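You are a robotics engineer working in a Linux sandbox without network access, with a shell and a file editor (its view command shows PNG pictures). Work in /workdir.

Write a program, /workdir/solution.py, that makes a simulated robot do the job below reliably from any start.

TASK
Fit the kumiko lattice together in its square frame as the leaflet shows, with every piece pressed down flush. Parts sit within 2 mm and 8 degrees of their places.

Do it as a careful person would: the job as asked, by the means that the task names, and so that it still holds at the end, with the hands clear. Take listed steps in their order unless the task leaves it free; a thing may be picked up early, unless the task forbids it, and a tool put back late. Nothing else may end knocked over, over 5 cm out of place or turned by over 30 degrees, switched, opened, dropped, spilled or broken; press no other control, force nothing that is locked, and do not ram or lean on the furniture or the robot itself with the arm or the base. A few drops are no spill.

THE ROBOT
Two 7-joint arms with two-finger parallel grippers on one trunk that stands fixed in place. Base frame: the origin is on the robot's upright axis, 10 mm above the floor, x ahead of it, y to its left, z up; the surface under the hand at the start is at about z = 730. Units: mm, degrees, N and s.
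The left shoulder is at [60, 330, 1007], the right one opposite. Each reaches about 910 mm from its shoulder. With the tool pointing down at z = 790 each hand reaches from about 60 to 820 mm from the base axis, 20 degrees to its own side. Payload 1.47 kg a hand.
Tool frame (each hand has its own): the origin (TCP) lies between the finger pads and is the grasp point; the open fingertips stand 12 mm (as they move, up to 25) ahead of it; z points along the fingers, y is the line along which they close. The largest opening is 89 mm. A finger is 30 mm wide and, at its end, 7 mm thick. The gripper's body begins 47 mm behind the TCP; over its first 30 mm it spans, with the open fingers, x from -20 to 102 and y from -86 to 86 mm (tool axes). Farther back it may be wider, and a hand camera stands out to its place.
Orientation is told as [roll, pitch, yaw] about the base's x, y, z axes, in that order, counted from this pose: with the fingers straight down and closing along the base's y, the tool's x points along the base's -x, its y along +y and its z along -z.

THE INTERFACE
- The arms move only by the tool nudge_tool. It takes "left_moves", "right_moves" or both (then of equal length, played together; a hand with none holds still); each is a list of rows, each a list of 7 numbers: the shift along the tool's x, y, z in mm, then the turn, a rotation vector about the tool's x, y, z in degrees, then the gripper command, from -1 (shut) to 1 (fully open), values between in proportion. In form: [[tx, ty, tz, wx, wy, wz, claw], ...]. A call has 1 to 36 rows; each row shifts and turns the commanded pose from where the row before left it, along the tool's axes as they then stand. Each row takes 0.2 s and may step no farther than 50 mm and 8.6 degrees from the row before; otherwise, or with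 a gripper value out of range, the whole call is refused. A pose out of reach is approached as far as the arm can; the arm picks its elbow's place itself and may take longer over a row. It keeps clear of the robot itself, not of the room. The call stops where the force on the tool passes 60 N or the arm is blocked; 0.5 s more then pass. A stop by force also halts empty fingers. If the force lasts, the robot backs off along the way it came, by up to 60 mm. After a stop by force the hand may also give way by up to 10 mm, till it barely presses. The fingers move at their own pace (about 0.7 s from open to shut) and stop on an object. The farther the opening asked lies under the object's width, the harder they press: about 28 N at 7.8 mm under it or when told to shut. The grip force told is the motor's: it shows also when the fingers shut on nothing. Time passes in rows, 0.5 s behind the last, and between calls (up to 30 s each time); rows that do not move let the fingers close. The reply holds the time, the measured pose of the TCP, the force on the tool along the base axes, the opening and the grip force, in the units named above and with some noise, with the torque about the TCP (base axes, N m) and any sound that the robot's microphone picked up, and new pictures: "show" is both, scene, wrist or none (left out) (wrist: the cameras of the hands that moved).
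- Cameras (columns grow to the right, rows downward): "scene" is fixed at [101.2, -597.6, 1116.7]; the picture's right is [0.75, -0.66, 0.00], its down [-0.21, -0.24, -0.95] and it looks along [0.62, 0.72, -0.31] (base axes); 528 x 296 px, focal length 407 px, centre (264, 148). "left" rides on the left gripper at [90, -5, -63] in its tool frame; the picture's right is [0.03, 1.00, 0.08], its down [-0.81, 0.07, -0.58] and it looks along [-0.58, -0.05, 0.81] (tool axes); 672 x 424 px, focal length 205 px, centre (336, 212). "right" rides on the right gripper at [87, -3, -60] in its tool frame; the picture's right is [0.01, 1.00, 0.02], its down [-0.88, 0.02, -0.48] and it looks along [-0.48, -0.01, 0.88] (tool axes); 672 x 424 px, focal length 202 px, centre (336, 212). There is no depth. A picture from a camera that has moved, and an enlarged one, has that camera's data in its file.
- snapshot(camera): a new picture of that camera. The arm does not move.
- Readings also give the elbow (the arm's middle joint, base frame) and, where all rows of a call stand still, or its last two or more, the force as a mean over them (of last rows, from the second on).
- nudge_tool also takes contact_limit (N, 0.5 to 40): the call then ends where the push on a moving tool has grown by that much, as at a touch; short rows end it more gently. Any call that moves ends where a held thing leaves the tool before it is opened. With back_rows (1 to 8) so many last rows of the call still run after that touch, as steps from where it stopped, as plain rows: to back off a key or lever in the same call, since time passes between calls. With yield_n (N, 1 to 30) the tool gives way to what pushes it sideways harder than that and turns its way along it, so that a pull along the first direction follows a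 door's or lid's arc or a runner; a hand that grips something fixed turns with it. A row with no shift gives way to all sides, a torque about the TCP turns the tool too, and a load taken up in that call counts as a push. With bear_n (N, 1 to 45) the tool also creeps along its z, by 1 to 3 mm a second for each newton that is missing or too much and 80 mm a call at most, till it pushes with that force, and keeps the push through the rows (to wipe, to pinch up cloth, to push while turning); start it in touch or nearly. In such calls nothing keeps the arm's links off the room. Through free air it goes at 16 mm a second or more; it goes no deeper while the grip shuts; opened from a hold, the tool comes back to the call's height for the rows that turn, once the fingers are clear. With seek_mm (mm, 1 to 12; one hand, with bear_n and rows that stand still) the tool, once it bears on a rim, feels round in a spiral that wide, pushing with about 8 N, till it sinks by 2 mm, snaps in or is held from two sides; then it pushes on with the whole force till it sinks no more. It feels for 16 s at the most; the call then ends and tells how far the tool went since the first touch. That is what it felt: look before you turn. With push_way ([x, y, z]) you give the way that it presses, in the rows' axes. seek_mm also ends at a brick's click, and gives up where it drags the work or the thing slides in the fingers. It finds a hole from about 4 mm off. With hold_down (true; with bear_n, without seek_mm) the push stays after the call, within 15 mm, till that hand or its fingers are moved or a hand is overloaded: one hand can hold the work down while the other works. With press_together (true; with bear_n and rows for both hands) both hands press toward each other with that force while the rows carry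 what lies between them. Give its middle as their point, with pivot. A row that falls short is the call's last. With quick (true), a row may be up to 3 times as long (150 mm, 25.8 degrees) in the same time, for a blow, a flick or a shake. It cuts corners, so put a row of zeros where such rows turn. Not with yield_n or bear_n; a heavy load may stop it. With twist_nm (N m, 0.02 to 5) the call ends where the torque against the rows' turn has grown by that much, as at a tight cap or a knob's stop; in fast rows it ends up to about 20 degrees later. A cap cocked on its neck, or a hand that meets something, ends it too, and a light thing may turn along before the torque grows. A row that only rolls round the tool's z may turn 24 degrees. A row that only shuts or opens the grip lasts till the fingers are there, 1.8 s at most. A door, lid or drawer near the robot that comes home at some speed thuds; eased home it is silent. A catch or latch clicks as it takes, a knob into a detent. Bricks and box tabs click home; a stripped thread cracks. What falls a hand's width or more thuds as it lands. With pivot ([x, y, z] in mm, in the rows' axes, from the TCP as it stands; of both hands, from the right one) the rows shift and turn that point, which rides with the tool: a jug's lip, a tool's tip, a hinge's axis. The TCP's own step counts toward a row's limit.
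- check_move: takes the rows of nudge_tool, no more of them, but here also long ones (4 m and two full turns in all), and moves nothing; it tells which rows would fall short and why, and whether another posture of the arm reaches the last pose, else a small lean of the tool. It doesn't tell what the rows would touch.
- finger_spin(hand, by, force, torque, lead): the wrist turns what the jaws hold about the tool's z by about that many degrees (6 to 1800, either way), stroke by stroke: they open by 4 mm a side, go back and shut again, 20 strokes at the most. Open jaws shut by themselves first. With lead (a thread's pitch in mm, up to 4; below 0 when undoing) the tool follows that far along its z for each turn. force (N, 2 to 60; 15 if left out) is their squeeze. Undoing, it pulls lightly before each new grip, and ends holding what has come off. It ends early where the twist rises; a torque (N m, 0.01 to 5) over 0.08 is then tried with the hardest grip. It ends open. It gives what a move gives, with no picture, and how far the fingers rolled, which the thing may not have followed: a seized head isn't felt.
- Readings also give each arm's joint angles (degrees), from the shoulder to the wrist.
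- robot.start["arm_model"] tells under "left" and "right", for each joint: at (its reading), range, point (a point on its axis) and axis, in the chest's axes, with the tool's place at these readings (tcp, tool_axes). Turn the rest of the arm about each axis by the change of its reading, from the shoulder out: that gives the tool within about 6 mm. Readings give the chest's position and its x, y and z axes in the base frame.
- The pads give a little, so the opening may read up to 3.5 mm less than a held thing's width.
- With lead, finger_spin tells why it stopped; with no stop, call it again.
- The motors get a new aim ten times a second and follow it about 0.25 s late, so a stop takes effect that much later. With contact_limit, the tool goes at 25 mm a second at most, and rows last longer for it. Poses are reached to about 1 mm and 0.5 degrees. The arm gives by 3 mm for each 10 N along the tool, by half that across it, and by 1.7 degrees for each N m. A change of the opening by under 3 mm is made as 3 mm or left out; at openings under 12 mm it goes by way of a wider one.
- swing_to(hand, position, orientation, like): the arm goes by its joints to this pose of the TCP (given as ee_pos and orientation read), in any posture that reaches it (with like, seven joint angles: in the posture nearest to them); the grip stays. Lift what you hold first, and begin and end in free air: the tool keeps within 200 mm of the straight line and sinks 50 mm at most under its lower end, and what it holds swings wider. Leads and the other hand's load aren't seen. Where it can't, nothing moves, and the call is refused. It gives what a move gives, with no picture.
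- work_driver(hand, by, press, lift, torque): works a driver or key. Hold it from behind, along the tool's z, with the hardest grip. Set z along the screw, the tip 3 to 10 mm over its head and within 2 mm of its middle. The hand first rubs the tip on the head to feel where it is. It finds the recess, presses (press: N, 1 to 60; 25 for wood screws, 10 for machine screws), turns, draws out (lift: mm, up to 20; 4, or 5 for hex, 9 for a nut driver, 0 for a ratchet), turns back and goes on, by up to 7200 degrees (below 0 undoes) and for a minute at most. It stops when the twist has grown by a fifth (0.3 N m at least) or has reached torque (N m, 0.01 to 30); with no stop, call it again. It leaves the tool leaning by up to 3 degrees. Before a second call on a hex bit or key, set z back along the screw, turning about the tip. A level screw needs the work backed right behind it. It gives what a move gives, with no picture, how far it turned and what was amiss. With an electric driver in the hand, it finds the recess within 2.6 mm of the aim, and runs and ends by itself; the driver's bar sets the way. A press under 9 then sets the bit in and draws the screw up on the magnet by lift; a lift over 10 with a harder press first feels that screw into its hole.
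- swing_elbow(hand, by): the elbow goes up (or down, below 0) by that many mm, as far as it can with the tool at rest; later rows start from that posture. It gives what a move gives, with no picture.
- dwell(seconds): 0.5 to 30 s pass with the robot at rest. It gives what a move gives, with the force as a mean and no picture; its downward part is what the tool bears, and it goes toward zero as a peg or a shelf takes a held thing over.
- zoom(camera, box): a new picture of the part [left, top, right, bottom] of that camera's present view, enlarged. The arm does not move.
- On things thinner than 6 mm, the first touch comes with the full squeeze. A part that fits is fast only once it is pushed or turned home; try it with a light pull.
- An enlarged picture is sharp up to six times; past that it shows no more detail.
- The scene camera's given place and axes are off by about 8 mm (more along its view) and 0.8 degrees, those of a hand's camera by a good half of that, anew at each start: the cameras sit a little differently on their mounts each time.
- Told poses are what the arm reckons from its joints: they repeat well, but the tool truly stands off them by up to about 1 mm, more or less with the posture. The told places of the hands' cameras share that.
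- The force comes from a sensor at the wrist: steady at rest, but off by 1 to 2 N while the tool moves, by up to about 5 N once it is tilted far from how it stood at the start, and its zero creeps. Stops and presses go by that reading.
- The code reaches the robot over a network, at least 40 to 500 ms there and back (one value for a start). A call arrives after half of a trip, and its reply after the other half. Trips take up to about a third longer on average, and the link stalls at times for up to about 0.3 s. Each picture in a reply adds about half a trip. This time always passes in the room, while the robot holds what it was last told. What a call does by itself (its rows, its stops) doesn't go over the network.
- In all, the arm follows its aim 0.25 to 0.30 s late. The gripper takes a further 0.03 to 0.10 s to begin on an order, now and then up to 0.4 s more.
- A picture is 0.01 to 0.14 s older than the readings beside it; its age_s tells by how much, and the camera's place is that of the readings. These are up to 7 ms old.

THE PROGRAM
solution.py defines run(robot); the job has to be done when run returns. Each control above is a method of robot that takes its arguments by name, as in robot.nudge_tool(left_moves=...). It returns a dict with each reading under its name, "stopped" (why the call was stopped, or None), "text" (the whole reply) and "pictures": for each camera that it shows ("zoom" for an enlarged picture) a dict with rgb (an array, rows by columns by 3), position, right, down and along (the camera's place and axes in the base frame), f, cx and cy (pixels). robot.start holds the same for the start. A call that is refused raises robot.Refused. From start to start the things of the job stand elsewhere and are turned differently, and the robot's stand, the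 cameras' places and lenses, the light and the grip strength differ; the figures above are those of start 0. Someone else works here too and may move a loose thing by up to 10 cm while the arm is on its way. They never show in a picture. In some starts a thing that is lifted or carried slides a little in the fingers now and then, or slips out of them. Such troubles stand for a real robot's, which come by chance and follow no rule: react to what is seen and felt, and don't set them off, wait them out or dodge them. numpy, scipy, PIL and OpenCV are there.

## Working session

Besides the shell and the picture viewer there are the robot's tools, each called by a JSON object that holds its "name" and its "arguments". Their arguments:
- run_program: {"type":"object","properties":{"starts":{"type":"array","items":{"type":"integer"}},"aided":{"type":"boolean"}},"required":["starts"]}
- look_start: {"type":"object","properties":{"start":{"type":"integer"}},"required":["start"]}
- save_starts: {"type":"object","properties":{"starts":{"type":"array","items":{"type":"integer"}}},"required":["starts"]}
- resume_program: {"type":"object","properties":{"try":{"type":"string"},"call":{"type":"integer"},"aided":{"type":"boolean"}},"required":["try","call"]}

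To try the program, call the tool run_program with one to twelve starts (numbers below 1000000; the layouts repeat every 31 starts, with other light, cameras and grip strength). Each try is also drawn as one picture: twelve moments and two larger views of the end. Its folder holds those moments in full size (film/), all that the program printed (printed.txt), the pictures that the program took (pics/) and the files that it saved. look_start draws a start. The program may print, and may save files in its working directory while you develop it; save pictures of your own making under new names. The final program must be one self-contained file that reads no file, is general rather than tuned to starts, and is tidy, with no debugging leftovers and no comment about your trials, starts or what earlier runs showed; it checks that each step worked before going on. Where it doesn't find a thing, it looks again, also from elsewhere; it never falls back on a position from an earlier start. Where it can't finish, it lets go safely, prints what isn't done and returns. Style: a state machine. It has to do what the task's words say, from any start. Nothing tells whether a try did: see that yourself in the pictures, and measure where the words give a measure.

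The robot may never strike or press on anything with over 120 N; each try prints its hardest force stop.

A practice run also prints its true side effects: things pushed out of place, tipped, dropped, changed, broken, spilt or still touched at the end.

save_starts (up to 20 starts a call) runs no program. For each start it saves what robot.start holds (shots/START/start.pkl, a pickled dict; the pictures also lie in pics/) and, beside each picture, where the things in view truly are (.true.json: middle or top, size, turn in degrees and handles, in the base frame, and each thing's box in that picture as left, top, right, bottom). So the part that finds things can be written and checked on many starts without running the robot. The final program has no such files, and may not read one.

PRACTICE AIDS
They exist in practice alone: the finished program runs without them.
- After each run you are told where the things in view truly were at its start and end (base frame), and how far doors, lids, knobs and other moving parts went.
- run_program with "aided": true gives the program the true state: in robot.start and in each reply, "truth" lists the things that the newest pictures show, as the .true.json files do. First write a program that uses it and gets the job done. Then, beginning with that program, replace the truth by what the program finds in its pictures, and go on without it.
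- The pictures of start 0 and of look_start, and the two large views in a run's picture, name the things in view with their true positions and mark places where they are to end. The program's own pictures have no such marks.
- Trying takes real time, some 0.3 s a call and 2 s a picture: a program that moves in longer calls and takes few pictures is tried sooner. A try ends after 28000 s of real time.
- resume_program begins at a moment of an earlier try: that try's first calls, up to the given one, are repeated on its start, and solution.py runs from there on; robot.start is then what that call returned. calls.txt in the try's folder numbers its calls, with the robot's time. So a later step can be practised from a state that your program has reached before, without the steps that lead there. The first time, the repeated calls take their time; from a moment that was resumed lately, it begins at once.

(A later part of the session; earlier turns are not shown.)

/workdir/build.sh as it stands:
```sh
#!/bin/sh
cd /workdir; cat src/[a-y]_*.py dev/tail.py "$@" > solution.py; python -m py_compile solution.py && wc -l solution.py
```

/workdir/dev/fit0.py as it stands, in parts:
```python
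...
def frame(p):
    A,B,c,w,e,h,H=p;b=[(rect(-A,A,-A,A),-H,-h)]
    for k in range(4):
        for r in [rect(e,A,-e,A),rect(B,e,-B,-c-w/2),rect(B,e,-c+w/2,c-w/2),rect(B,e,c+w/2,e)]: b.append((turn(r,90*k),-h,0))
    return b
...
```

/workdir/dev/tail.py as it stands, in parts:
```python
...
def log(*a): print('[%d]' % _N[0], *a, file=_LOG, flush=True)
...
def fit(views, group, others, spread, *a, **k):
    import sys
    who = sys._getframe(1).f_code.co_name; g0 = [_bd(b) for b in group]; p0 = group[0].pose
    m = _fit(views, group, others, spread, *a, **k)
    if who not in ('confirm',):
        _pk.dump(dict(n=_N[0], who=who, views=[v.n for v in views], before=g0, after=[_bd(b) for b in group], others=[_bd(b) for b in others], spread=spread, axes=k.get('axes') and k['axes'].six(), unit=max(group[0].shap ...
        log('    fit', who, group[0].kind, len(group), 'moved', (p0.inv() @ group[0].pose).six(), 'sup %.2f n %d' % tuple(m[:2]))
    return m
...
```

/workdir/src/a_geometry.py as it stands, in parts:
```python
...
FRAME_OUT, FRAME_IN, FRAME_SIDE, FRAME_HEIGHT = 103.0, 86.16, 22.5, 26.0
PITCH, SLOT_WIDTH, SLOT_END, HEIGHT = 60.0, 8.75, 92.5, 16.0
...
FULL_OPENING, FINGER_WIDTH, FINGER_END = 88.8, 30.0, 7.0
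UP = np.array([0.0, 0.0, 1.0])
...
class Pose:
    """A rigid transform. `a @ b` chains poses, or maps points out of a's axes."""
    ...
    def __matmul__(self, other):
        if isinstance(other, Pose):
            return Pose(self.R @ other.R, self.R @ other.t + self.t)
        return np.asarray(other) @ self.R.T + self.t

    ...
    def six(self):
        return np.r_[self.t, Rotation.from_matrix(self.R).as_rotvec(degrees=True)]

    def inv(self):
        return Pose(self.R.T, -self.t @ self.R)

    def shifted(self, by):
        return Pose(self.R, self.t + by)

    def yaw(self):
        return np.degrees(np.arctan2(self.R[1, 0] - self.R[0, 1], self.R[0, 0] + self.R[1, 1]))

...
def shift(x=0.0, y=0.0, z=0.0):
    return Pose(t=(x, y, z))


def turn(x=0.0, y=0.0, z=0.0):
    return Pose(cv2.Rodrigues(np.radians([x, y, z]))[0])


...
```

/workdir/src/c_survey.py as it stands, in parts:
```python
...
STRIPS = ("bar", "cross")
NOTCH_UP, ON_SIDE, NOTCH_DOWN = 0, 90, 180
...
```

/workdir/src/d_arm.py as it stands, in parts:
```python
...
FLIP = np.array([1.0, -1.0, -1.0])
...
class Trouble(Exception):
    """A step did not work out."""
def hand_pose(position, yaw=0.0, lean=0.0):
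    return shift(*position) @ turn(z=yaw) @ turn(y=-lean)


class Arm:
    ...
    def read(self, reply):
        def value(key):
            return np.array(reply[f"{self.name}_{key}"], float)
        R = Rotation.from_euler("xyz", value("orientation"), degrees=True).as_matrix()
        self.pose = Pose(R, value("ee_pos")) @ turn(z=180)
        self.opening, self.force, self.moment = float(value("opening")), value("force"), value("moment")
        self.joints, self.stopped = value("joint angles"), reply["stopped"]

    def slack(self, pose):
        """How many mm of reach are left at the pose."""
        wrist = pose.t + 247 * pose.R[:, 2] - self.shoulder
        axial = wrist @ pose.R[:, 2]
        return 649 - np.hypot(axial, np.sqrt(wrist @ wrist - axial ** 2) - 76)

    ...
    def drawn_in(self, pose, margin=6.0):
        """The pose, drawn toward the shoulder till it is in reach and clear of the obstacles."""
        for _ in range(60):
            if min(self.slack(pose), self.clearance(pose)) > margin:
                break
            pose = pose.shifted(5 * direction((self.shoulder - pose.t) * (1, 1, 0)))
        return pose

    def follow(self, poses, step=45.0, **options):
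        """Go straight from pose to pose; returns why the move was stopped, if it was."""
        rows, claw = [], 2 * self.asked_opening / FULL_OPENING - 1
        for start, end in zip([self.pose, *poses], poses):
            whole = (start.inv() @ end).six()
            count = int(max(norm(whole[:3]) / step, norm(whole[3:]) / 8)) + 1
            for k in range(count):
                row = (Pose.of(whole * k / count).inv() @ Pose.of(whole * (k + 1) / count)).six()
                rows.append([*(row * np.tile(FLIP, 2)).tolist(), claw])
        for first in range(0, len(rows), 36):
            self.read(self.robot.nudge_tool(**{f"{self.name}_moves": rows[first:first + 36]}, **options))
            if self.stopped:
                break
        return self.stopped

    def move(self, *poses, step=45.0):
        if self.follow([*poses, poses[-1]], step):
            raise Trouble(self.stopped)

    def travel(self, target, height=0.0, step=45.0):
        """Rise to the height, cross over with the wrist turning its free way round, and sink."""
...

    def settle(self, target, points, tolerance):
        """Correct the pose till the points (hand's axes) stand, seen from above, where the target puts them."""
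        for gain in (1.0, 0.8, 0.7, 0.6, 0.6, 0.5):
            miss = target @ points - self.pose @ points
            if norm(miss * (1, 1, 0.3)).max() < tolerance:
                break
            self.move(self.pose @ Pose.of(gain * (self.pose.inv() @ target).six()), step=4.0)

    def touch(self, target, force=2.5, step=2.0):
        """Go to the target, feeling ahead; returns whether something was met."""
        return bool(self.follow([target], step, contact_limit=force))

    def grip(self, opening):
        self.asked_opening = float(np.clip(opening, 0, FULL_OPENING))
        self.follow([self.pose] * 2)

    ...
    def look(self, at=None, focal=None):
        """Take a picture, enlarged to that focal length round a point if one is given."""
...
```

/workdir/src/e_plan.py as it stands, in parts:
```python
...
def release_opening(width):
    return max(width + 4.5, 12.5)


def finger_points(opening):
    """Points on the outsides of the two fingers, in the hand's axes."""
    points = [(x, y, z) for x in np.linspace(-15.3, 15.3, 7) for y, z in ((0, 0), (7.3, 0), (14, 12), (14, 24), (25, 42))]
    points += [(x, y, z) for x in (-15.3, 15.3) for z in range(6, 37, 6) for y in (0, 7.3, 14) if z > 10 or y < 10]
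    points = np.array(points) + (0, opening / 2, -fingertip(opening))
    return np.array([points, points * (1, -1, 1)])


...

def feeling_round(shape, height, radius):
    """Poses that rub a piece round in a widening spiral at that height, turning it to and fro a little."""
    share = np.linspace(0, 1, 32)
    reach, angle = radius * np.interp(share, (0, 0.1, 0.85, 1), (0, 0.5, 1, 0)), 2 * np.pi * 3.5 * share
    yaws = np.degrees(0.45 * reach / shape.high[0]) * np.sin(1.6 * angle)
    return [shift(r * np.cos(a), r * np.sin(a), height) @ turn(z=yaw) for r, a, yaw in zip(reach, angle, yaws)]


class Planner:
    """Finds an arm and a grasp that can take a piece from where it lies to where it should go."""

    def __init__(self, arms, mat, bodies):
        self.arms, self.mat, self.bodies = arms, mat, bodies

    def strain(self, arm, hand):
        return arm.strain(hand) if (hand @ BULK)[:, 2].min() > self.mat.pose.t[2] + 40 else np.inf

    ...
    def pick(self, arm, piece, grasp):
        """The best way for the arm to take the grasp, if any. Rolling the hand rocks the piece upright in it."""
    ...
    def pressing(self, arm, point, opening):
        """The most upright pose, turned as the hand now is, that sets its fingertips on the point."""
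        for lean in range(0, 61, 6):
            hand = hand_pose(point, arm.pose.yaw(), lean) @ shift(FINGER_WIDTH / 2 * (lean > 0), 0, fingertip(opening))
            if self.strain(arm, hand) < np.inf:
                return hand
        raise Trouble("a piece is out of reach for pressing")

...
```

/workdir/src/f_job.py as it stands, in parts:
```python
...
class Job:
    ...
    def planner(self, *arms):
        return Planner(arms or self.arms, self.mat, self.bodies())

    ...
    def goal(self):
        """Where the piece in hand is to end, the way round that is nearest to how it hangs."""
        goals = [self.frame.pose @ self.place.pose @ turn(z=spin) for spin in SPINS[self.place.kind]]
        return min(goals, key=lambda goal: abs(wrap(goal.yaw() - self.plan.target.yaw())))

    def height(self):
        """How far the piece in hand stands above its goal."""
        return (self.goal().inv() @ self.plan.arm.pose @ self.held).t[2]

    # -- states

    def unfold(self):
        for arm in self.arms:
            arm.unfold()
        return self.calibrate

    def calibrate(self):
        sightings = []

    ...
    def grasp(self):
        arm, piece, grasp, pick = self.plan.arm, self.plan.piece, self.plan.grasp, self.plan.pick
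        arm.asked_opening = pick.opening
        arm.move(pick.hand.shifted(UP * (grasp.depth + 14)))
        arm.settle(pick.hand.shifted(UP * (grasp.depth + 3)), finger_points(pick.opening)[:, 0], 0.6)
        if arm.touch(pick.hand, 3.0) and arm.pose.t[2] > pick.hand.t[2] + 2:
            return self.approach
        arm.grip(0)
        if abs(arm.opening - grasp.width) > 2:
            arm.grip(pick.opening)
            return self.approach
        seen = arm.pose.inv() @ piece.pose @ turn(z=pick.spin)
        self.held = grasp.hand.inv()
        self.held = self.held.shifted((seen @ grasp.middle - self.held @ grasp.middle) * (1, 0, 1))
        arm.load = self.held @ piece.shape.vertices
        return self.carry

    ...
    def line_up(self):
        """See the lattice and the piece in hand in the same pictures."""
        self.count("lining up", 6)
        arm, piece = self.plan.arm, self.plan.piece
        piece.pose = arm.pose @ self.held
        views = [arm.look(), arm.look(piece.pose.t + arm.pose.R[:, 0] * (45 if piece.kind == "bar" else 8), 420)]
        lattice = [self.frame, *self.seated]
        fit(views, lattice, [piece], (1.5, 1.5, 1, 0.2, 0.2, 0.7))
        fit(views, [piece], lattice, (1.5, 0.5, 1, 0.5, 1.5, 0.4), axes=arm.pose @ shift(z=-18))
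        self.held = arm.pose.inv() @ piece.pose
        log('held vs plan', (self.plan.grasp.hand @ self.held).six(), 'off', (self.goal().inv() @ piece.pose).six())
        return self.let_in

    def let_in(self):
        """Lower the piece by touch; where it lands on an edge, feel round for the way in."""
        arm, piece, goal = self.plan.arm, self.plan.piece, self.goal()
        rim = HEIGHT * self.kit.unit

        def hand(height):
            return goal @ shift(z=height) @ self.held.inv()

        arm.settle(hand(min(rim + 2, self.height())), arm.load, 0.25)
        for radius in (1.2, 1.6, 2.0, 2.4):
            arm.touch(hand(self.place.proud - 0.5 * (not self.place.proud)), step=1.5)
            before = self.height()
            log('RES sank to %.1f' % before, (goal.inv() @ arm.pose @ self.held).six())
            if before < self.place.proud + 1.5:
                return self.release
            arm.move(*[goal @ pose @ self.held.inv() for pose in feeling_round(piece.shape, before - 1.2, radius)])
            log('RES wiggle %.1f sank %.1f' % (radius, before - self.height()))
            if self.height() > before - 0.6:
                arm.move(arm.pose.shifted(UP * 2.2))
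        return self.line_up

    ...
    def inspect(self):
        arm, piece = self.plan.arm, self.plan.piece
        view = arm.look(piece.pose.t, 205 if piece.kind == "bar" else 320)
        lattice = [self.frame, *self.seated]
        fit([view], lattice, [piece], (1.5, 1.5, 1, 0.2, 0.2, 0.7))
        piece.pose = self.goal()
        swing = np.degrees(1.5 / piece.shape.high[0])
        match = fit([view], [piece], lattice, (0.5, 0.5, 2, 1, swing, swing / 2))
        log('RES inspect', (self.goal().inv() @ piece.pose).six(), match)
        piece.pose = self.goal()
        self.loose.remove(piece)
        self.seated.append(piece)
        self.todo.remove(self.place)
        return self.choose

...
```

```bash
cd /workdir && cat > tools/lg.sh <<'E'
#!/bin/sh
# lg.sh run from to : compact log
awk -v a=$2 -v b=$3 '{n=substr($1,2)+0; if(n>=a&&n<=b)print}' /workdir/runs/$1/log.txt | sed "s/ q \[[^]]*\]//; s/ M \[[^]]*\]//; s/'contact_limit': //; s/, / /g; s/  */ /g; s/ (left hand)//; s/ (right hand)//; s/ nudge//" | cut -c1-170
E
chmod +x tools/lg.sh; grep -v "^\[[0-9]*\]   \. " runs/012_start126/log.txt | grep -v "STATE\|fit sight" | sed 's/  */ /g' | cut -c1-120 | head -150
```

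```text
[23] cal 213.8591876153848 [606.27 -26.28 765.32 0. 0. -2.73] [0.11 0.24 0.32 0.33 0.3 0.3 0.24 0.27 0.29]
[40] fit <genexpr> bar 1 moved [-0.44 3.3 0.4 0.01 0. -0.07] sup 0.32 n 509
[40] fit <genexpr> bar 1 moved [ 0.27 -1.23 -0.3 0. 0. -0.13] sup 0.30 n 511
[40] fit <genexpr> bar 1 moved [-0.2 7.82 -0.3 -0.01 -0. -1.23] sup 0.36 n 560
[40] fit <genexpr> bar 1 moved [ 0.45 1.79 -0.37 -0. -0. -1.05] sup 0.33 n 561
[40] fit <genexpr> bar 1 moved [-0.19 0.85 -0.21 -0.02 0. 0.4 ] sup 0.31 n 561
[40] fit <genexpr> bar 1 moved [ 0.52 9.15 -0.11 -0.01 0. 0.57] sup 0.36 n 563
[40] fit <genexpr> bar 1 moved [0.28 0.37 0.22 0.03 0. 0.71] sup 0.34 n 563
[40] fit <genexpr> bar 1 moved [-0.08 -0.29 0.14 -0.02 -0. 0.69] sup 0.30 n 566
[40] fit <genexpr> bar 1 moved [ 0.47 -3.3 -0.38 -0.01 -0.01 2.52] sup 0.32 n 489
[40] fit <genexpr> bar 1 moved [ 0.32 5.74 0.37 0. -0.01 2.36] sup 0.38 n 487
[40] fit <genexpr> bar 1 moved [-1.04 1.04 0. 0. -0. -3.24] sup 0.26 n 561
[40] fit <genexpr> bar 1 moved [ 1.31 1.44 -0.1 -0.01 -0. -5.27] sup 0.36 n 563
[40] fit <genexpr> cross 1 moved [ 2.18 -8.12 0.06 -0.01 -0.01 -0.11] sup 0.30 n 384
[40] fit <genexpr> cross 1 moved [-2.16 8.08 0.05 0.01 0. -0.01] sup 0.32 n 382
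[40] fit <genexpr> cross 1 moved [-0.69 -4.33 0.05 0. -0.01 -3.83] sup 0.19 n 377
[40] fit <genexpr> cross 1 moved [ 0.86 4.39 0.03 -0. 0.01 -3.76] sup 0.18 n 375
[40] fit <genexpr> cross 1 moved [-0.83 0.03 -0.02 -0. 0. 2.01] sup 0.24 n 192
[40] fit <genexpr> cross 1 moved [-0.13 5.75 0.04 0. -0. 2.48] sup 0.27 n 192
[40] fit <genexpr> cross 1 moved [-1.44 -5.22 0.01 -0. 0.01 -7.88] sup 0.26 n 363
[40] fit <genexpr> cross 1 moved [ 1.82 5.18 0. 0. -0.01 -8.12] sup 0.31 n 361
[40] fit <genexpr> cross 1 moved [-1.17 -0.83 -0.06 -0. -0. -1.11] sup 0.21 n 336
[40] fit <genexpr> cross 1 moved [ 1.15 0.77 -0.07 0. 0. -1.26] sup 0.23 n 336
[40] fit <genexpr> cross 1 moved [-4.8 -0.51 0.01 -0. 0.01 -4.14] sup 0.19 n 384
[40] fit <genexpr> cross 1 moved [ 4.63 0.84 0. 0. -0.01 -5.05] sup 0.20 n 382
[40] fit <genexpr> cross 1 moved [-1.49 1.47 0.01 -0. -0. 0.62] sup 0.16 n 350
[40] fit <genexpr> cross 1 moved [ 1.48 -1.56 0.01 0. 0. 0.92] sup 0.17 n 339
[40] fit <genexpr> cross 1 moved [ 1.93 2.96 0. 0. -0. 1.64] sup 0.15 n 338
[40] fit <genexpr> cross 1 moved [-2.78 -0.77 0.01 -0. -0. -1.98] sup 0.15 n 334
[40] fit <genexpr> cross 1 moved [-0.32 1.51 0.01 -0. -0. 1.6 ] sup 0.20 n 169
[40] fit <genexpr> cross 1 moved [ 0.26 7.58 -0.01 0. -0. 1.62] sup 0.29 n 173
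[40] fit <genexpr> cross 1 moved [ 0.5 0.45 -0.03 -0.01 -0. 1.21] sup 0.23 n 361
[40] fit <genexpr> cross 1 moved [-0.77 -0.48 -0.02 0.01 0. 1.17] sup 0.24 n 360
[40] fit <genexpr> cross 1 moved [ 1.4 -0. -0.02 -0. 0. 4.73] sup 0.18 n 328
[40] fit <genexpr> cross 1 moved [-1.36 -0.03 -0.02 0. -0. 4.66] sup 0.18 n 317
[40] fit <genexpr> bar 1 moved [-0.46 -7.25 -0. 0. -0. 0.12] sup 0.40 n 472
[40] fit <genexpr> bar 1 moved [ 0.32 7.22 -0.02 -0. 0. 0.25] sup 0.39 n 420
[40] fit <genexpr> bar 1 moved [ 1.81 4.06 0.03 0. 0. -0.08] sup 0.36 n 472
[40] fit <genexpr> bar 1 moved [ 0.08 8.84 -0.07 -0.03 0. 0.38] sup 0.36 n 420
[40] fit <genexpr> bar 1 moved [-1.74 -7.49 -0.03 0.01 0. 0.09] sup 0.40 n 431
[40] fit <genexpr> bar 1 moved [ 0.49 7.67 -0.05 -0.02 0. 0.16] sup 0.39 n 385
[40] fit <genexpr> bar 1 moved [-1.84 4.05 0.04 -0. 0. 0.06] sup 0.35 n 433
[40] fit <genexpr> bar 1 moved [-0.5 8.41 -0.07 -0.02 0. 0.56] sup 0.38 n 386
[40] fit <genexpr> bar 1 moved [ 1.04 -1.35 0.01 -0. 0. 1.57] sup 0.39 n 99
[40] fit <genexpr> bar 1 moved [-1.76 2.87 0.01 0. 0. -0.5 ] sup 0.37 n 114
[40] found 17 [('c', 180, np.float64(0.58)), ('c', 180, np.float64(0.57)), ('c', 180, np.float64(0.56))] [('b', 180, np.
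[40] plan L l0 d13 m0 c2.0 op 17.3 at [657.4 126.2 755.2 0.1 0. 2.5]
[42] fit refit bar 1 moved [ 0.31 -0.07 -0.06 -0.01 -0.01 -0.04] sup 0.80 n 112
[42] share 0.98989898989899
[50] fit line_up frame 1 moved [-0.02 0.08 -0.16 -0.13 -0.05 0.06] sup 0.64 n 284
[50] fit line_up bar 1 moved [ 0.27 0.06 0.2 -0.02 0.34 -0.01] sup 0.84 n 127
[50] held vs plan [ 0.22 0.06 0.19 -0.02 0.34 -0.01] off [ 0.05 -0.49 22.52 0.33 0.21 -0.24]
[57] RES sank to 0.3 [ 0.09 0.09 0.32 -0.37 0.11 0.15]
[69] RES press 0.2 0.1 [-3. 2. 5.7]
[73] RES press 0.1 0.0 [-3.2 1.5 6.3]
[75] fit inspect frame 1 moved [-0.15 -0.03 0.1 -0.03 -0.02 -0.04] sup 0.60 n 326
[75] fit inspect bar 1 moved [ 0.06 0.11 0.5 -0.06 -0.07 0.11] sup 0.88 n 29
[75] RES inspect [ 0.06 0.11 0.5 -0.06 -0.07 0.11] Match(support=0.8795531392097473, count=29)
[75] plan L l0 d13 m0 c1.9 op 17.3 at [611. 165.1 754.9 -0. 0. -1.3]
[77] fit refit bar 1 moved [ 0.09 -0.4 0.06 -0.02 -0. 0.02] sup 0.83 n 74
[77] fit refit bar 1 moved [ 0.29 -0.24 0.25 -0. 0.01 -0.02] sup 0.79 n 112
[77] share 0.98989898989899
[86] fit line_up frame 2 moved [ 0.36 -1.01 0.16 0.2 -0.06 0. ] sup 0.68 n 452
[86] fit line_up bar 1 moved [ 0. 0.22 -0.08 -0. -0.12 0.04] sup 0.80 n 126
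[86] held vs plan [-0.35 0.22 0.31 -0. -0.12 0.04] off [-0.93 0. 23.18 0.07 -0.46 0.15]
[93] RES sank to 14.9 [-0.2 0.1 14.88 -0.03 0.34 -0.15]
[94] RES wiggle 1.2 sank 0.5
[96] RES sank to 15.4 [ 0.52 -0.18 15.38 -0.03 -0.26 0.15]
[97] RES wiggle 1.6 sank 0.8
[98] RES sank to 0.4 [-0.19 -0.11 0.38 -0.23 0.04 -0.15]
[110] RES press 0.1 0.1 [-1.8 0.7 6.2]
[114] RES press 0.2 0.1 [-2. 1.1 6.3]
[116] fit inspect frame 2 moved [ 0.19 0.25 -0.31 0.01 0.03 -0.03] sup 0.63 n 400
[116] fit inspect bar 1 moved [-0. -0.19 0.54 0.1 -0.12 -0.1 ] sup 0.89 n 24
[116] RES inspect [-0. -0.19 0.54 0.1 -0.12 -0.1 ] Match(support=0.8866973519325256, count=24)
[116] plan L l0 d13 m0 c1.8 op 17.3 at [607.3 201.2 755.1 -0. -0. 6.4]
[118] fit refit bar 1 moved [ 0.28 -0.21 0.12 -0.04 -0. -0.06] sup 0.78 n 83
[118] fit refit bar 1 moved [ 0.07 0.25 0.13 -0. -0.01 -0.05] sup 0.86 n 68
[118] share 0.9855072463768116
[127] fit line_up frame 3 moved [-0.27 0.5 0.26 -0.04 0.14 0.01] sup 0.73 n 480
[127] fit line_up bar 1 moved [-0.76 0.22 0.28 -0.03 -0.17 -0.06] sup 0.90 n 76
[127] held vs plan [-0.81 0.22 1.32 -0.03 -0.17 -0.06] off [-0.36 -0.41 23.55 -0.14 -0.5 -0.23]
[134] RES sank to 15.6 [ 0.25 0.33 15.56 0.16 -0. -0.23]
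[135] RES wiggle 1.2 sank 1.4
[136] RES sank to 7.4 [ 0.01 -0.36 7.36 -0.04 -0.1 0.07]
[137] RES wiggle 1.6 sank 1.1
[138] RES sank to 1.2 [ 0.04 -0.19 1.16 -0.14 0.1 0.07]
[147] RES press -0.1 -0.2 [-2.3 1.6 6.7]
[151] RES press 0.1 -0.0 [-2.3 1.1 6.4]
[153] fit inspect frame 3 moved [ 0.46 0.18 -0.17 0.01 -0.03 0.03] sup 0.70 n 404
[153] fit inspect bar 1 moved [-0. 0.06 0.54 -0.04 -0.13 0.06] sup 0.85 n 16
[153] RES inspect [-0. 0.06 0.54 -0.04 -0.13 0.06] Match(support=0.8472563624382019, count=16)
[153] plan L l0 d13 m0 c1.9 op 17.3 at [623.3 240.8 755.3 -0.1 0. -0.1]
[155] fit refit diamond 1 moved [-0.13 -0.34 -0.08 -0.06 -0.03 -0.47] sup 0.71 n 140
[155] fit refit bar 1 moved [-0.32 0.09 0.04 -0. -0.01 -0.01] sup 0.87 n 68
[155] share 0.9855072463768116
[164] fit line_up frame 4 moved [-0.03 -0.18 0.1 -0.08 0.02 0.02] sup 0.82 n 463
[164] fit line_up bar 1 moved [ 0. 0.16 -0.11 -0.02 -0.45 -0.09] sup 0.88 n 76
[164] held vs plan [-0.04 0.16 0.34 -0.02 -0.45 -0.09] off [ 0.19 -0.17 21.12 0.24 -0.98 -0.11]
[171] RES sank to 0.8 [-0.21 -0.19 0.82 -0.16 -0.08 -0.11]
[183] RES press 0.1 -0.0 [-2.4 2. 6.3]
[187] RES press 0.1 0.1 [-2.1 1.1 5.8]
[189] fit inspect frame 4 moved [-0.29 0.49 0.02 0.01 -0.1 -0.02] sup 0.62 n 399
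[189] fit inspect bar 1 moved [-0.05 -0.07 -0.08 -0. -0.01 -0.15] sup 0.27 n 22
[189] RES inspect [-0.05 -0.07 -0.08 -0. -0.01 -0.15] Match(support=0.2723873257637024, count=22)
[189] plan R l8 d9 m-2 c2.5 op 15.3 at [ 661.7 -206.7 754.9 -0. -0. -9.3]
[192] fit refit cross 1 moved [ 0.32 -0.13 0.04 -0.01 -0.01 -0.09] sup 0.68 n 46
[192] fit refit cross 1 moved [ 0.31 0.26 0.05 0.03 0. -0.02] sup 0.51 n 71
[192] share 0.9777777777777777
[203] fit line_up frame 5 moved [-0.38 1. -0.82 0.01 0.04 0.22] sup 0.02 n 448
[203] fit line_up cross 1 moved [ 0.22 -0.19 0.06 0.23 0.15 0.17] sup 0.52 n 100
[203] held vs plan [-0.06 -0.19 -0.04 0.23 0.15 0.17] off [-858.03 807.42 13.26 0.27 0.05 0.14]
[212] RES sank to 10.0 [-623.43 583.49 9.99 0.37 -0.46 -0.35]
[213] RES wiggle 1.2 sank 0.1
[218] RES sank to 9.6 [-610.22 569.37 9.62 0.37 -0.76 -0.35]
[219] RES wiggle 1.6 sank 0.4
[224] RES sank to 9.1 [-598.72 556.23 9.15 0.27 -0.95 -0.36]
[225] RES wiggle 2.0 sank -0.1
[230] RES sank to 7.5 [-565.35 522.49 7.49 -0.23 -1.85 -0.34]
[231] RES wiggle 2.4 sank 0.0
[234] fit line_up frame 5 moved [-118.32 -4.79 0.06 -0. -0. 0. ] sup 0.00 n 0
[234] fit line_up cross 1 moved [-0.18 0.22 0.19 -0.01 -0.02 -0.17] sup 0.59 n 80
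[234] held vs plan [-0.24 0.03 0.15 0.22 0.14 -0.01] off [-1.66e+11 1.53e+11 1.17e+08 -1.38e-01 -1.87e+00 -4.98e-01]
[488] END real 861
```

```bash
cd /workdir && tools/lg.sh 012_start126 77 114 | grep -v "fit\|STATE"; tools/lg.sh 012_start126 127 140 | grep -v "fit\|STATE"; grep -h "RES s\|RES w" runs/012_start128/log.txt runs/012_start130/log.txt | sed 's/  */ /g' | cut -c1-70 | head -50
```

```text
[77] share 0.98989898989899
[78] . l 2 t 175.0 [611.0 164.7 802.6] [0.2 -0.2 178.5] F [-0.2 -0.2 0.1] op 16.8 g 0.1 
[79] . l 4 t 176.5 [610.9 165.3 791.6] [-0.2 0.1 178.5] F [-0.3 -0.3 0.3] op 16.8 g 0.0 
[80] . l 2 t 177.5 [611.6 164.5 791.6] [-0.2 0.1 179.0] F [-0.1 -0.2 0.4] op 16.8 g 0.1 
[81] . l 9 {3.0} t 180.0 [611.7 164.3 774.9] [0.2 -0.2 179.0] F [-0.1 -0.2 0.1] op 16.8 g 0.0 
[82] . l 2 t 181.2 [611.7 164.3 775.0] [0.2 -0.2 178.5] F [-0.1 0.0 0.2] op 8.4 g 27.3 
[83] . l 3 t 182.4 [611.6 164.5 782.9] [0.2 -0.2 178.5] F [-0.3 -0.3 -0.1] op 8.4 g 28.0 
[84] . l 20 t 187.1 [575.0 -25.1 808.4] [-0.2 0.3 87.4] F [0.1 0.0 0.2] op 8.4 g 27.5 
[86] held vs plan [-0.35 0.22 0.31 -0. -0.12 0.04] off [-0.93 0. 23.18 0.07 -0.46 0.15]
[87] . l 3 t 188.7 [574.7 -25.6 803.8] [-0.5 -0.2 87.4] F [-0.4 -0.3 0.2] op 8.4 g 28.2 
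[88] . l 2 t 189.7 [575.5 -26.7 803.7] [0.2 0.0 86.9] F [-0.2 -0.2 0.0] op 8.4 g 27.9 
[89] . l 2 t 190.8 [574.7 -25.8 803.9] [-0.1 -0.4 87.4] F [-0.3 -0.3 0.2] op 8.4 g 27.7 
[90] . l 2 t 191.8 [574.7 -25.9 803.8] [-0.1 -0.4 87.4] F [-0.3 -0.3 0.1] op 8.4 g 28.1 
[91] . l 2 t 192.8 [575.6 -26.7 803.9] [-0.2 0.3 87.4] F [-0.1 -0.3 0.1] op 8.4 g 27.9 
[92] . l 2 t 193.9 [574.7 -25.9 804.0] [-0.5 -0.1 86.9] F [-0.1 0.0 0.0] op 8.4 g 28.2 
[93] . l 13 {2.5} t 195.5 [575.1 -26.1 800.1] [-0.1 -0.5 87.1] F [0.1 -0.4 0.5] op 8.4 g 27.9 S 5: TOUCH; 
[93] RES sank to 14.9 [-0.2 0.1 14.88 -0.03 0.34 -0.15]
[94] . l 33 t 202.7 [575.0 -26.7 799.6] [-0.1 0.1 87.4] F [-0.1 0.2 0.1] op 8.4 g 28.1 
[94] RES wiggle 1.2 sank 0.5
[95] . l 2 t 203.8 [574.9 -26.6 801.6] [-0.1 0.1 87.4] F [-0.1 -0.2 0.0] op 8.4 g 27.3 
[96] . l 12 {2.5} t 205.1 [574.8 -26.6 800.6] [-0.1 0.1 87.4] F [-0.1 -0.3 0.1] op 8.4 g 27.8 S 3: TOUCH; 
[96] RES sank to 15.4 [ 0.52 -0.18 15.38 -0.03 -0.26 0.15]
[97] . l 33 t 212.3 [574.9 -26.0 799.8] [-0.2 -0.4 87.2] F [-0.8 -0.3 0.1] op 8.4 g 27.6 
[97] RES wiggle 1.6 sank 0.8
[98] . l 11 {2.5} t 215.4 [575.0 -26.0 785.6] [0.1 -0.2 87.1] F [0.2 -0.5 0.8] op 8.4 g 27.9 S 11: TOUCH; 
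[98] RES sank to 0.4 [-0.19 -0.11 0.38 -0.23 0.04 -0.15]
[99] . l 2 t 216.5 [574.8 -26.0 786.5] [-0.3 0.2 87.4] F [-0.1 0.0 0.1] op 8.4 g 27.9 
[100] . l 2 t 217.5 [574.9 -26.0 785.5] [0.1 -0.2 87.5] F [-0.2 -0.3 0.3] op 8.4 g 28.1 
[101] . l 2 t 218.5 [575.1 -26.3 786.4] [-0.2 0.2 87.2] F [-1.9 -0.1 -0.2] op 8.4 g 27.8 
[102] . l 2 t 219.6 [575.2 -26.5 786.5] [-0.1 -0.5 87.3] F [-0.9 -0.2 0.3] op 8.4 g 27.7 
[103] . l 2 t 220.6 [575.2 -26.4 786.4] [-0.1 -0.5 87.3] F [-0.2 -0.4 0.0] op 8.4 g 27.9 
[104] . l 2 t 221.6 [575.2 -26.0 786.4] [-0.2 0.2 87.3] F [-0.1 -0.3 0.0] op 8.4 g 27.6 
[105] . l 2 t 222.9 [575.2 -26.0 786.4] [-0.2 0.2 87.3] F [0.0 -0.2 0.1] op 12.9 g 0.0 
[106] . l 6 t 224.7 [574.8 -25.9 807.8] [-0.2 0.2 87.3] F [-0.2 -0.3 -0.1] op 12.9 g 0.0 
[107] . l 2 t 225.9 [574.8 -25.9 807.6] [-0.2 0.1 87.1] F [-0.1 -0.3 -0.2] op 0.0 g 22.5 
[108] . l 6 t 227.8 [576.9 9.1 803.4] [-0.2 0.1 87.1] F [-0.2 -0.4 0.2] op 0.0 g 23.0 
[109] . l 5 {2.5} t 229.5 [577.2 8.9 798.1] [0.2 -0.1 87.1] F [-0.2 -0.1 0.5] op 0.0 g 22.6 S 5: TOUCH; 
[110] . l 4 t 231.0 [577.4 8.7 798.1] [0.0 0.0 87.1] F [-1.8 0.7 6.2] op 0.0 g 22.7 
[110] RES press 0.1 0.1 [-1.8 0.7 6.2]
[111] . l 2 t 232.0 [577.0 9.8 814.1] [0.2 -0.1 87.1] F [0.0 -0.2 0.2] op 0.0 g 23.1 
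[112] . l 7 t 234.0 [573.4 -60.9 804.3] [-0.1 0.0 87.1] F [-0.1 -0.4 0.0] op 0.0 g 22.6 
[113] . l 5 {2.5} t 235.9 [573.9 -61.4 798.2] [-0.1 0.0 87.1] F [-0.1 0.0 0.4] op 0.0 g 22.8 S 5: TOUCH; 
[114] . l 4 t 237.3 [573.7 -61.6 798.1] [-0.2 0.0 87.1] F [-2.0 1.1 6.3] op 0.0 g 21.9 
[114] RES press 0.2 0.1 [-2. 1.1 6.3]
[127] held vs plan [-0.81 0.22 1.32 -0.03 -0.17 -0.06] off [-0.36 -0.41 23.55 -0.14 -0.5 -0.23]
[128] . l 3 t 257.3 [608.9 4.7 802.3] [-0.2 -0.1 177.6] F [-0.3 -0.2 0.1] op 8.4 g 28.4 
[129] . l 2 t 258.4 [608.4 3.9 802.4] [0.2 -0.4 177.1] F [-0.1 -0.2 0.1] op 8.4 g 27.8 
[130] . l 2 t 259.4 [609.0 5.1 803.5] [-0.2 -0.1 177.6] F [-0.3 -0.1 -0.1] op 8.4 g 28.3 
[131] . l 2 t 260.4 [608.3 4.1 803.4] [0.2 -0.5 177.1] F [0.0 -0.2 -0.2] op 8.4 g 27.8 
[132] . l 2 t 261.5 [608.7 5.2 801.9] [-0.2 -0.2 177.6] F [-0.1 -0.3 -0.1] op 8.4 g 27.7 
[133] . l 2 t 262.6 [608.9 3.2 803.3] [-0.2 -0.2 177.1] F [-0.1 -0.4 0.1] op 8.4 g 27.9 
[134] . l 14 {2.5} t 264.1 [609.0 4.6 799.8] [-0.2 -0.2 177.1] F [-0.2 -0.2 0.1] op 8.4 g 27.6 S 4: TOUCH; 
[134] RES sank to 15.6 [ 0.25 0.33 15.56 0.16 -0. -0.23]
[135] . l 33 t 271.3 [609.2 4.3 798.4] [0.0 -0.1 177.4] F [-0.2 0.3 -0.1] op 8.4 g 27.8 
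[135] RES wiggle 1.2 sank 1.4
[136] . l 10 {2.5} t 273.3 [608.7 4.0 791.6] [0.0 -0.1 177.4] F [-0.1 0.0 0.5] op 8.4 g 27.6 S 7: TOUCH; 
[136] RES sank to 7.4 [ 0.01 -0.36 7.36 -0.04 -0.1 0.07]
[137] . l 33 t 280.5 [608.2 4.7 790.5] [0.1 -0.3 177.4] F [-0.2 -0.4 -0.1] op 8.4 g 28.3 
[137] RES wiggle 1.6 sank 1.1
[138] . l 5 {2.5} t 282.4 [608.8 4.2 785.4] [0.1 -0.3 177.4] F [-0.2 0.1 0.5] op 8.4 g 27.4 S 5: TOUCH; 
[138] RES sank to 1.2 [ 0.04 -0.19 1.16 -0.14 0.1 0.07]
[139] . l 2 t 283.4 [609.2 4.5 786.1] [0.1 -0.4 177.4] F [-0.2 0.0 0.1] op 8.4 g 28.1 
[140] . l 2 t 284.5 [608.7 4.4 785.6] [-0.3 -0.1 177.4] F [0.0 -0.1 0.0] op 8.4 g 28.2 
[57] RES sank to 0.6 [ 0.07 -0.15 0.56 0.04 -0.17 -0.03]
[93] RES sank to 16.0 [-0.03 -0.37 16.02 0.04 0.28 -0.01]
[94] RES wiggle 1.2 sank 1.3
[95] RES sank to 13.7 [-0.19 0.02 13.73 0.24 -0.32 -0.01]
[96] RES wiggle 1.6 sank 0.5
[98] RES sank to 0.2 [ 0.43 -0.11 0.22 -0.16 0.18 -0.11]
[133] RES sank to 1.6 [ 0.06 -0.33 1.57 0.13 0.05 -0.04]
[134] RES wiggle 1.2 sank 0.3
[136] RES sank to 1.5 [0.14 0.23 1.47 0.03 0.15 0.06]
[171] RES sank to 7.4 [-0.12 -0.1 7.43 0.13 -0. 0.05]
[172] RES wiggle 1.2 sank 1.4
[173] RES sank to 1.1 [ 0.56 -0.43 1.14 -0.17 -0.2 0.11]
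[209] RES sank to 21.0 [ 0.96 0.22 20.95 0.05 -0.27 -0.03]
[210] RES wiggle 1.2 sank -10.4
[212] RES sank to 21.2 [ 0.64 -0.1 21.18 0.15 -0.17 -0.01]
[213] RES wiggle 1.6 sank -10.3
[215] RES sank to 21.1 [ 0.63 0.26 21.06 0.05 -0.17 -0.13]
[216] RES wiggle 2.0 sank -10.3
[218] RES sank to 21.0 [ 0.63 0.33 21.05 -0.05 0.13 -0.04]
[219] RES wiggle 2.4 sank -10.7
[230] RES sank to 126.4 [ -0.11 0.01 126.39 -0.21 0.06 0.24]
[232] RES wiggle 1.2 sank -973.1
[240] RES sank to 120.1 [ -0.11 0. 120.11 -0.21 0.06 0.34]
[242] RES wiggle 1.6 sank -985.9
[250] RES sank to 118.1 [ -0.11 0. 118.06 -0.11 -0.14 0.16]
[252] RES wiggle 2.0 sank -984.1
[260] RES sank to 115.9 [ -0.11 -0. 115.95 -0. -0.04 -0.73]
[262] RES wiggle 2.4 sank -987.7
[58] RES sank to 0.7 [ 0.44 -0.04 0.73 0.15 -0.1 -0.22]
[94] RES sank to 0.2 [0.01 0.47 0.17 0.5 0.23 0.01]
[129] RES sank to 18.9 [-0.13 -0.47 18.94 -0.3 0.17 0.33]
[130] RES wiggle 1.2 sank 0.4
[132] RES sank to 19.3 [ 0.32 0.07 19.34 0.3 -0.23 -0.07]
[133] RES wiggle 1.6 sank 1.0
[134] RES sank to 18.0 [-0.48 -0.26 18.03 -0. -0.23 -0.17]
[135] RES wiggle 2.0 sank 1.7
[136] RES sank to 15.1 [ 0.13 0. 15.14 -0.1 0.57 0.13]
[137] RES wiggle 2.4 sank 0.4
[147] RES sank to 0.6 [-0.05 -0.2 0.62 0.31 -0.42 0.23]
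[183] RES sank to 20.6 [-2.43 0.26 20.59 0.18 0.11 -0.02]
[184] RES wiggle 1.2 sank -0.2
[186] RES sank to 21.0 [-1.76 -0.16 21.05 -0.12 -0.29 -0.02]
[187] RES wiggle 1.6 sank 0.9
[188] RES sank to 20.4 [-2.68 0.54 20.38 -0.12 0.21 -0.12]
[189] RES wiggle 2.0 sank 0.2
[191] RES sank to 20.6 [-2.07 -0.16 20.61 -0.02 0.01 0.48]
[192] RES wiggle 2.4 sank -0.3
[216] RES sank to 21.7 [-4207.32 1412.79 21.74 0.06 -0.48 0.11]
[218] RES wiggle 1.2 sank 1.4
[222] RES sank to 20.4 [-6286.66 2152.6 20.35 0.15 -0.28 -0.39]
```

```bash
cd /workdir
python - <<'E'
p='/workdir/src/a_geometry.py';s=open(p).read()
s=s.replace('''            return Pose(self.R @ other.R, self.R @ other.t + self.t)''','''            R = self.R @ other.R
            orthonormal = 1.5 * R - 0.5 * R @ R.T @ R
            return Pose(orthonormal, self.R @ other.t + self.t)''');open(p,'w').write(s)
p='/workdir/src/d_arm.py';s=open(p).read()
a=s.index('    def settle(');b=s.index('    def touch(')
s=s[:a]+s[b:]
s=s.replace('''    def grip(self''','''    def bear(self, poses, force):
        """Go through the poses while pushing straight down with that force."""
        self.follow(poses, bear_n=force, push_way=(-UP @ self.pose.R * FLIP).tolist())

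    def grip(self''')
s=s.replace('''        rows, claw = [], 2''','''        if not all(self.slack(pose) > -30 for pose in poses):
            raise Trouble("a pose is out of reach")
        rows, claw = [], 2''')
open(p,'w').write(s)
p='/workdir/src/e_plan.py';s=open(p).read()
a=s.index('def feeling_round(');b=s.index('class Planner')
s=s[:a]+'''def feeling_round(shape, radius):
    """Offsets that rub a piece round in a widening spiral, turning and rocking it a little."""
    share = np.linspace(0, 1, 35)
    reach, angle = radius * np.interp(share, (0, 0.1, 0.85, 1), (0, 0.6, 1, 0)), 2 * np.pi * 4 * share
    swings = np.degrees(0.6 * reach / max(shape.high[0], 45))
    return [shift(r * np.cos(a), r * np.sin(a)) @ turn(0, swing * np.sin(0.4 * a), swing * np.sin(0.65 * a))
            for r, a, swing in zip(reach, angle, swings)]


'''+s[b:];open(p,'w').write(s)
p='/workdir/src/f_job.py';s=open(p).read()
a=s.index('        rim = HEIGHT * self.kit.unit');b=s.index('        self.loose.remove(piece)')
s=s[:a]+'''
        def hand(height, offset=Pose()):
            return goal @ shift(z=height) @ offset @ self.held.inv()

        arm.move(hand(min(HEIGHT * self.kit.unit + 2.5, self.height())), step=1.5)
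        arm.touch(hand(self.place.proud), step=1.5)
        log('RES sank to', (goal.inv() @ arm.pose @ self.held).six())
        for radius in (1.6, 2.2, 2.8):
            if self.height() < self.place.proud + 2.5:
                return self.release
            arm.bear([hand(self.height(), offset) for offset in feeling_round(piece.shape, radius)], 2.0)
            log('RES wiggle', radius, (goal.inv() @ arm.pose @ self.held).six(), arm.force)
        return self.release if self.height() < self.place.proud + 2.5 else self.line_up

    def release(self):
        arm, piece = self.plan.arm, self.plan.piece
        for _ in range(3 if piece.kind == "bar" and piece.stance == NOTCH_UP else 0):
            arm.bear([self.goal() @ shift(z=self.height()) @ self.held.inv()] * 3, 3.0)
            log('RES centre', (self.goal().inv() @ arm.pose @ self.held).six(), arm.force)
        arm.grip(release_opening(self.plan.grasp.width))
        arm.load, piece.pose = np.zeros((0, 3)), self.goal()
        arm.move(arm.pose.shifted(UP * (self.plan.grasp.depth + 5)), step=6.0)
        return self.press

    def press(self):
        arm, piece = self.plan.arm, self.plan.piece
        opening = 0 if piece.kind in STRIPS else self.plan.grasp.width - 13
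        arm.grip(opening)
        for spot in ((-35, 35) if piece.kind == "bar" else (0,)):
            target = self.planner().pressing(arm, piece.pose @ (spot, 0, piece.shape.high[2]), opening)
            arm.travel(target.shifted(UP * (self.place.proud + 4)), target.t[2] + self.place.proud + 10)
            arm.bear([arm.pose] * 10, 10.0)
            log('RES press %.1f' % (arm.pose.t[2] - target.t[2]), arm.force)
        arm.move(target.shifted(UP * 15))
        return self.inspect

    def inspect(self):
        arm, piece = self.plan.arm, self.plan.piece
        arm.asked_opening = FULL_OPENING
        arm.travel(arm.drawn_in(hand_pose(piece.pose.t + UP * 60, arm.pose.yaw(), 15) @ shift(-35)), arm.pose.t[2])
        view = arm.look(piece.pose.t, 205 if piece.kind == "bar" else 320)
        self.fit_lattice([view], piece)
        piece.pose = self.goal()
        swing = np.degrees(1.5 / piece.shape.high[0])
        match = fit([view], [piece], [self.frame, *self.seated], (0.5, 0.5, 2, 1, swing, swing / 2))
        log('RES inspect', (self.goal().inv() @ piece.pose).six(), '%.2f %d' % match)
        piece.pose = self.goal()
'''+s[b:]
s=s.replace('''        lattice = [self.frame, *self.seated]
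        fit(views, lattice, [piece], (1.5, 1.5, 1, 0.2, 0.2, 0.7))
        fit(views, [piece], lattice, (1.5''','''        self.fit_lattice(views, piece)
        fit(views, [piece], [self.frame, *self.seated], (1.5''')
s=s.replace('''    # -- states
''','''    def fit_lattice(self, views, piece):
        """Find the frame and the seated pieces in the views, starting from where they last stood."""
        lattice, pose = [self.frame, *self.seated], self.frame.pose
        level = self.mat.pose.t[2] + (FRAME_HEIGHT - HEIGHT / 2) * self.kit.unit
        levelling = shift(*pose.t[:2], level) @ turn(z=pose.yaw()) @ pose.inv()
        for body in lattice:
            body.pose = levelling @ body.pose
        return fit(views, lattice, [piece], (1.5, 1.5, 0.8, 0.2, 0.2, 0.7))

    # -- states
''')
s=s.replace('''        arm.settle(pick.hand.shifted(UP * (grasp.depth + 3)), finger_points(pick.opening)[:, 0], 0.6)
''','''        arm.move(pick.hand.shifted(UP * (grasp.depth + 3)), step=4.0)
''')
open(p,'w').write(s)
p='/workdir/dev/tail.py';s=open(p).read()
s=s.replace("('confirm',)","('confirm','<genexpr>')");open(p,'w').write(s)
E
./build.sh
```

```text
1216 solution.py
```

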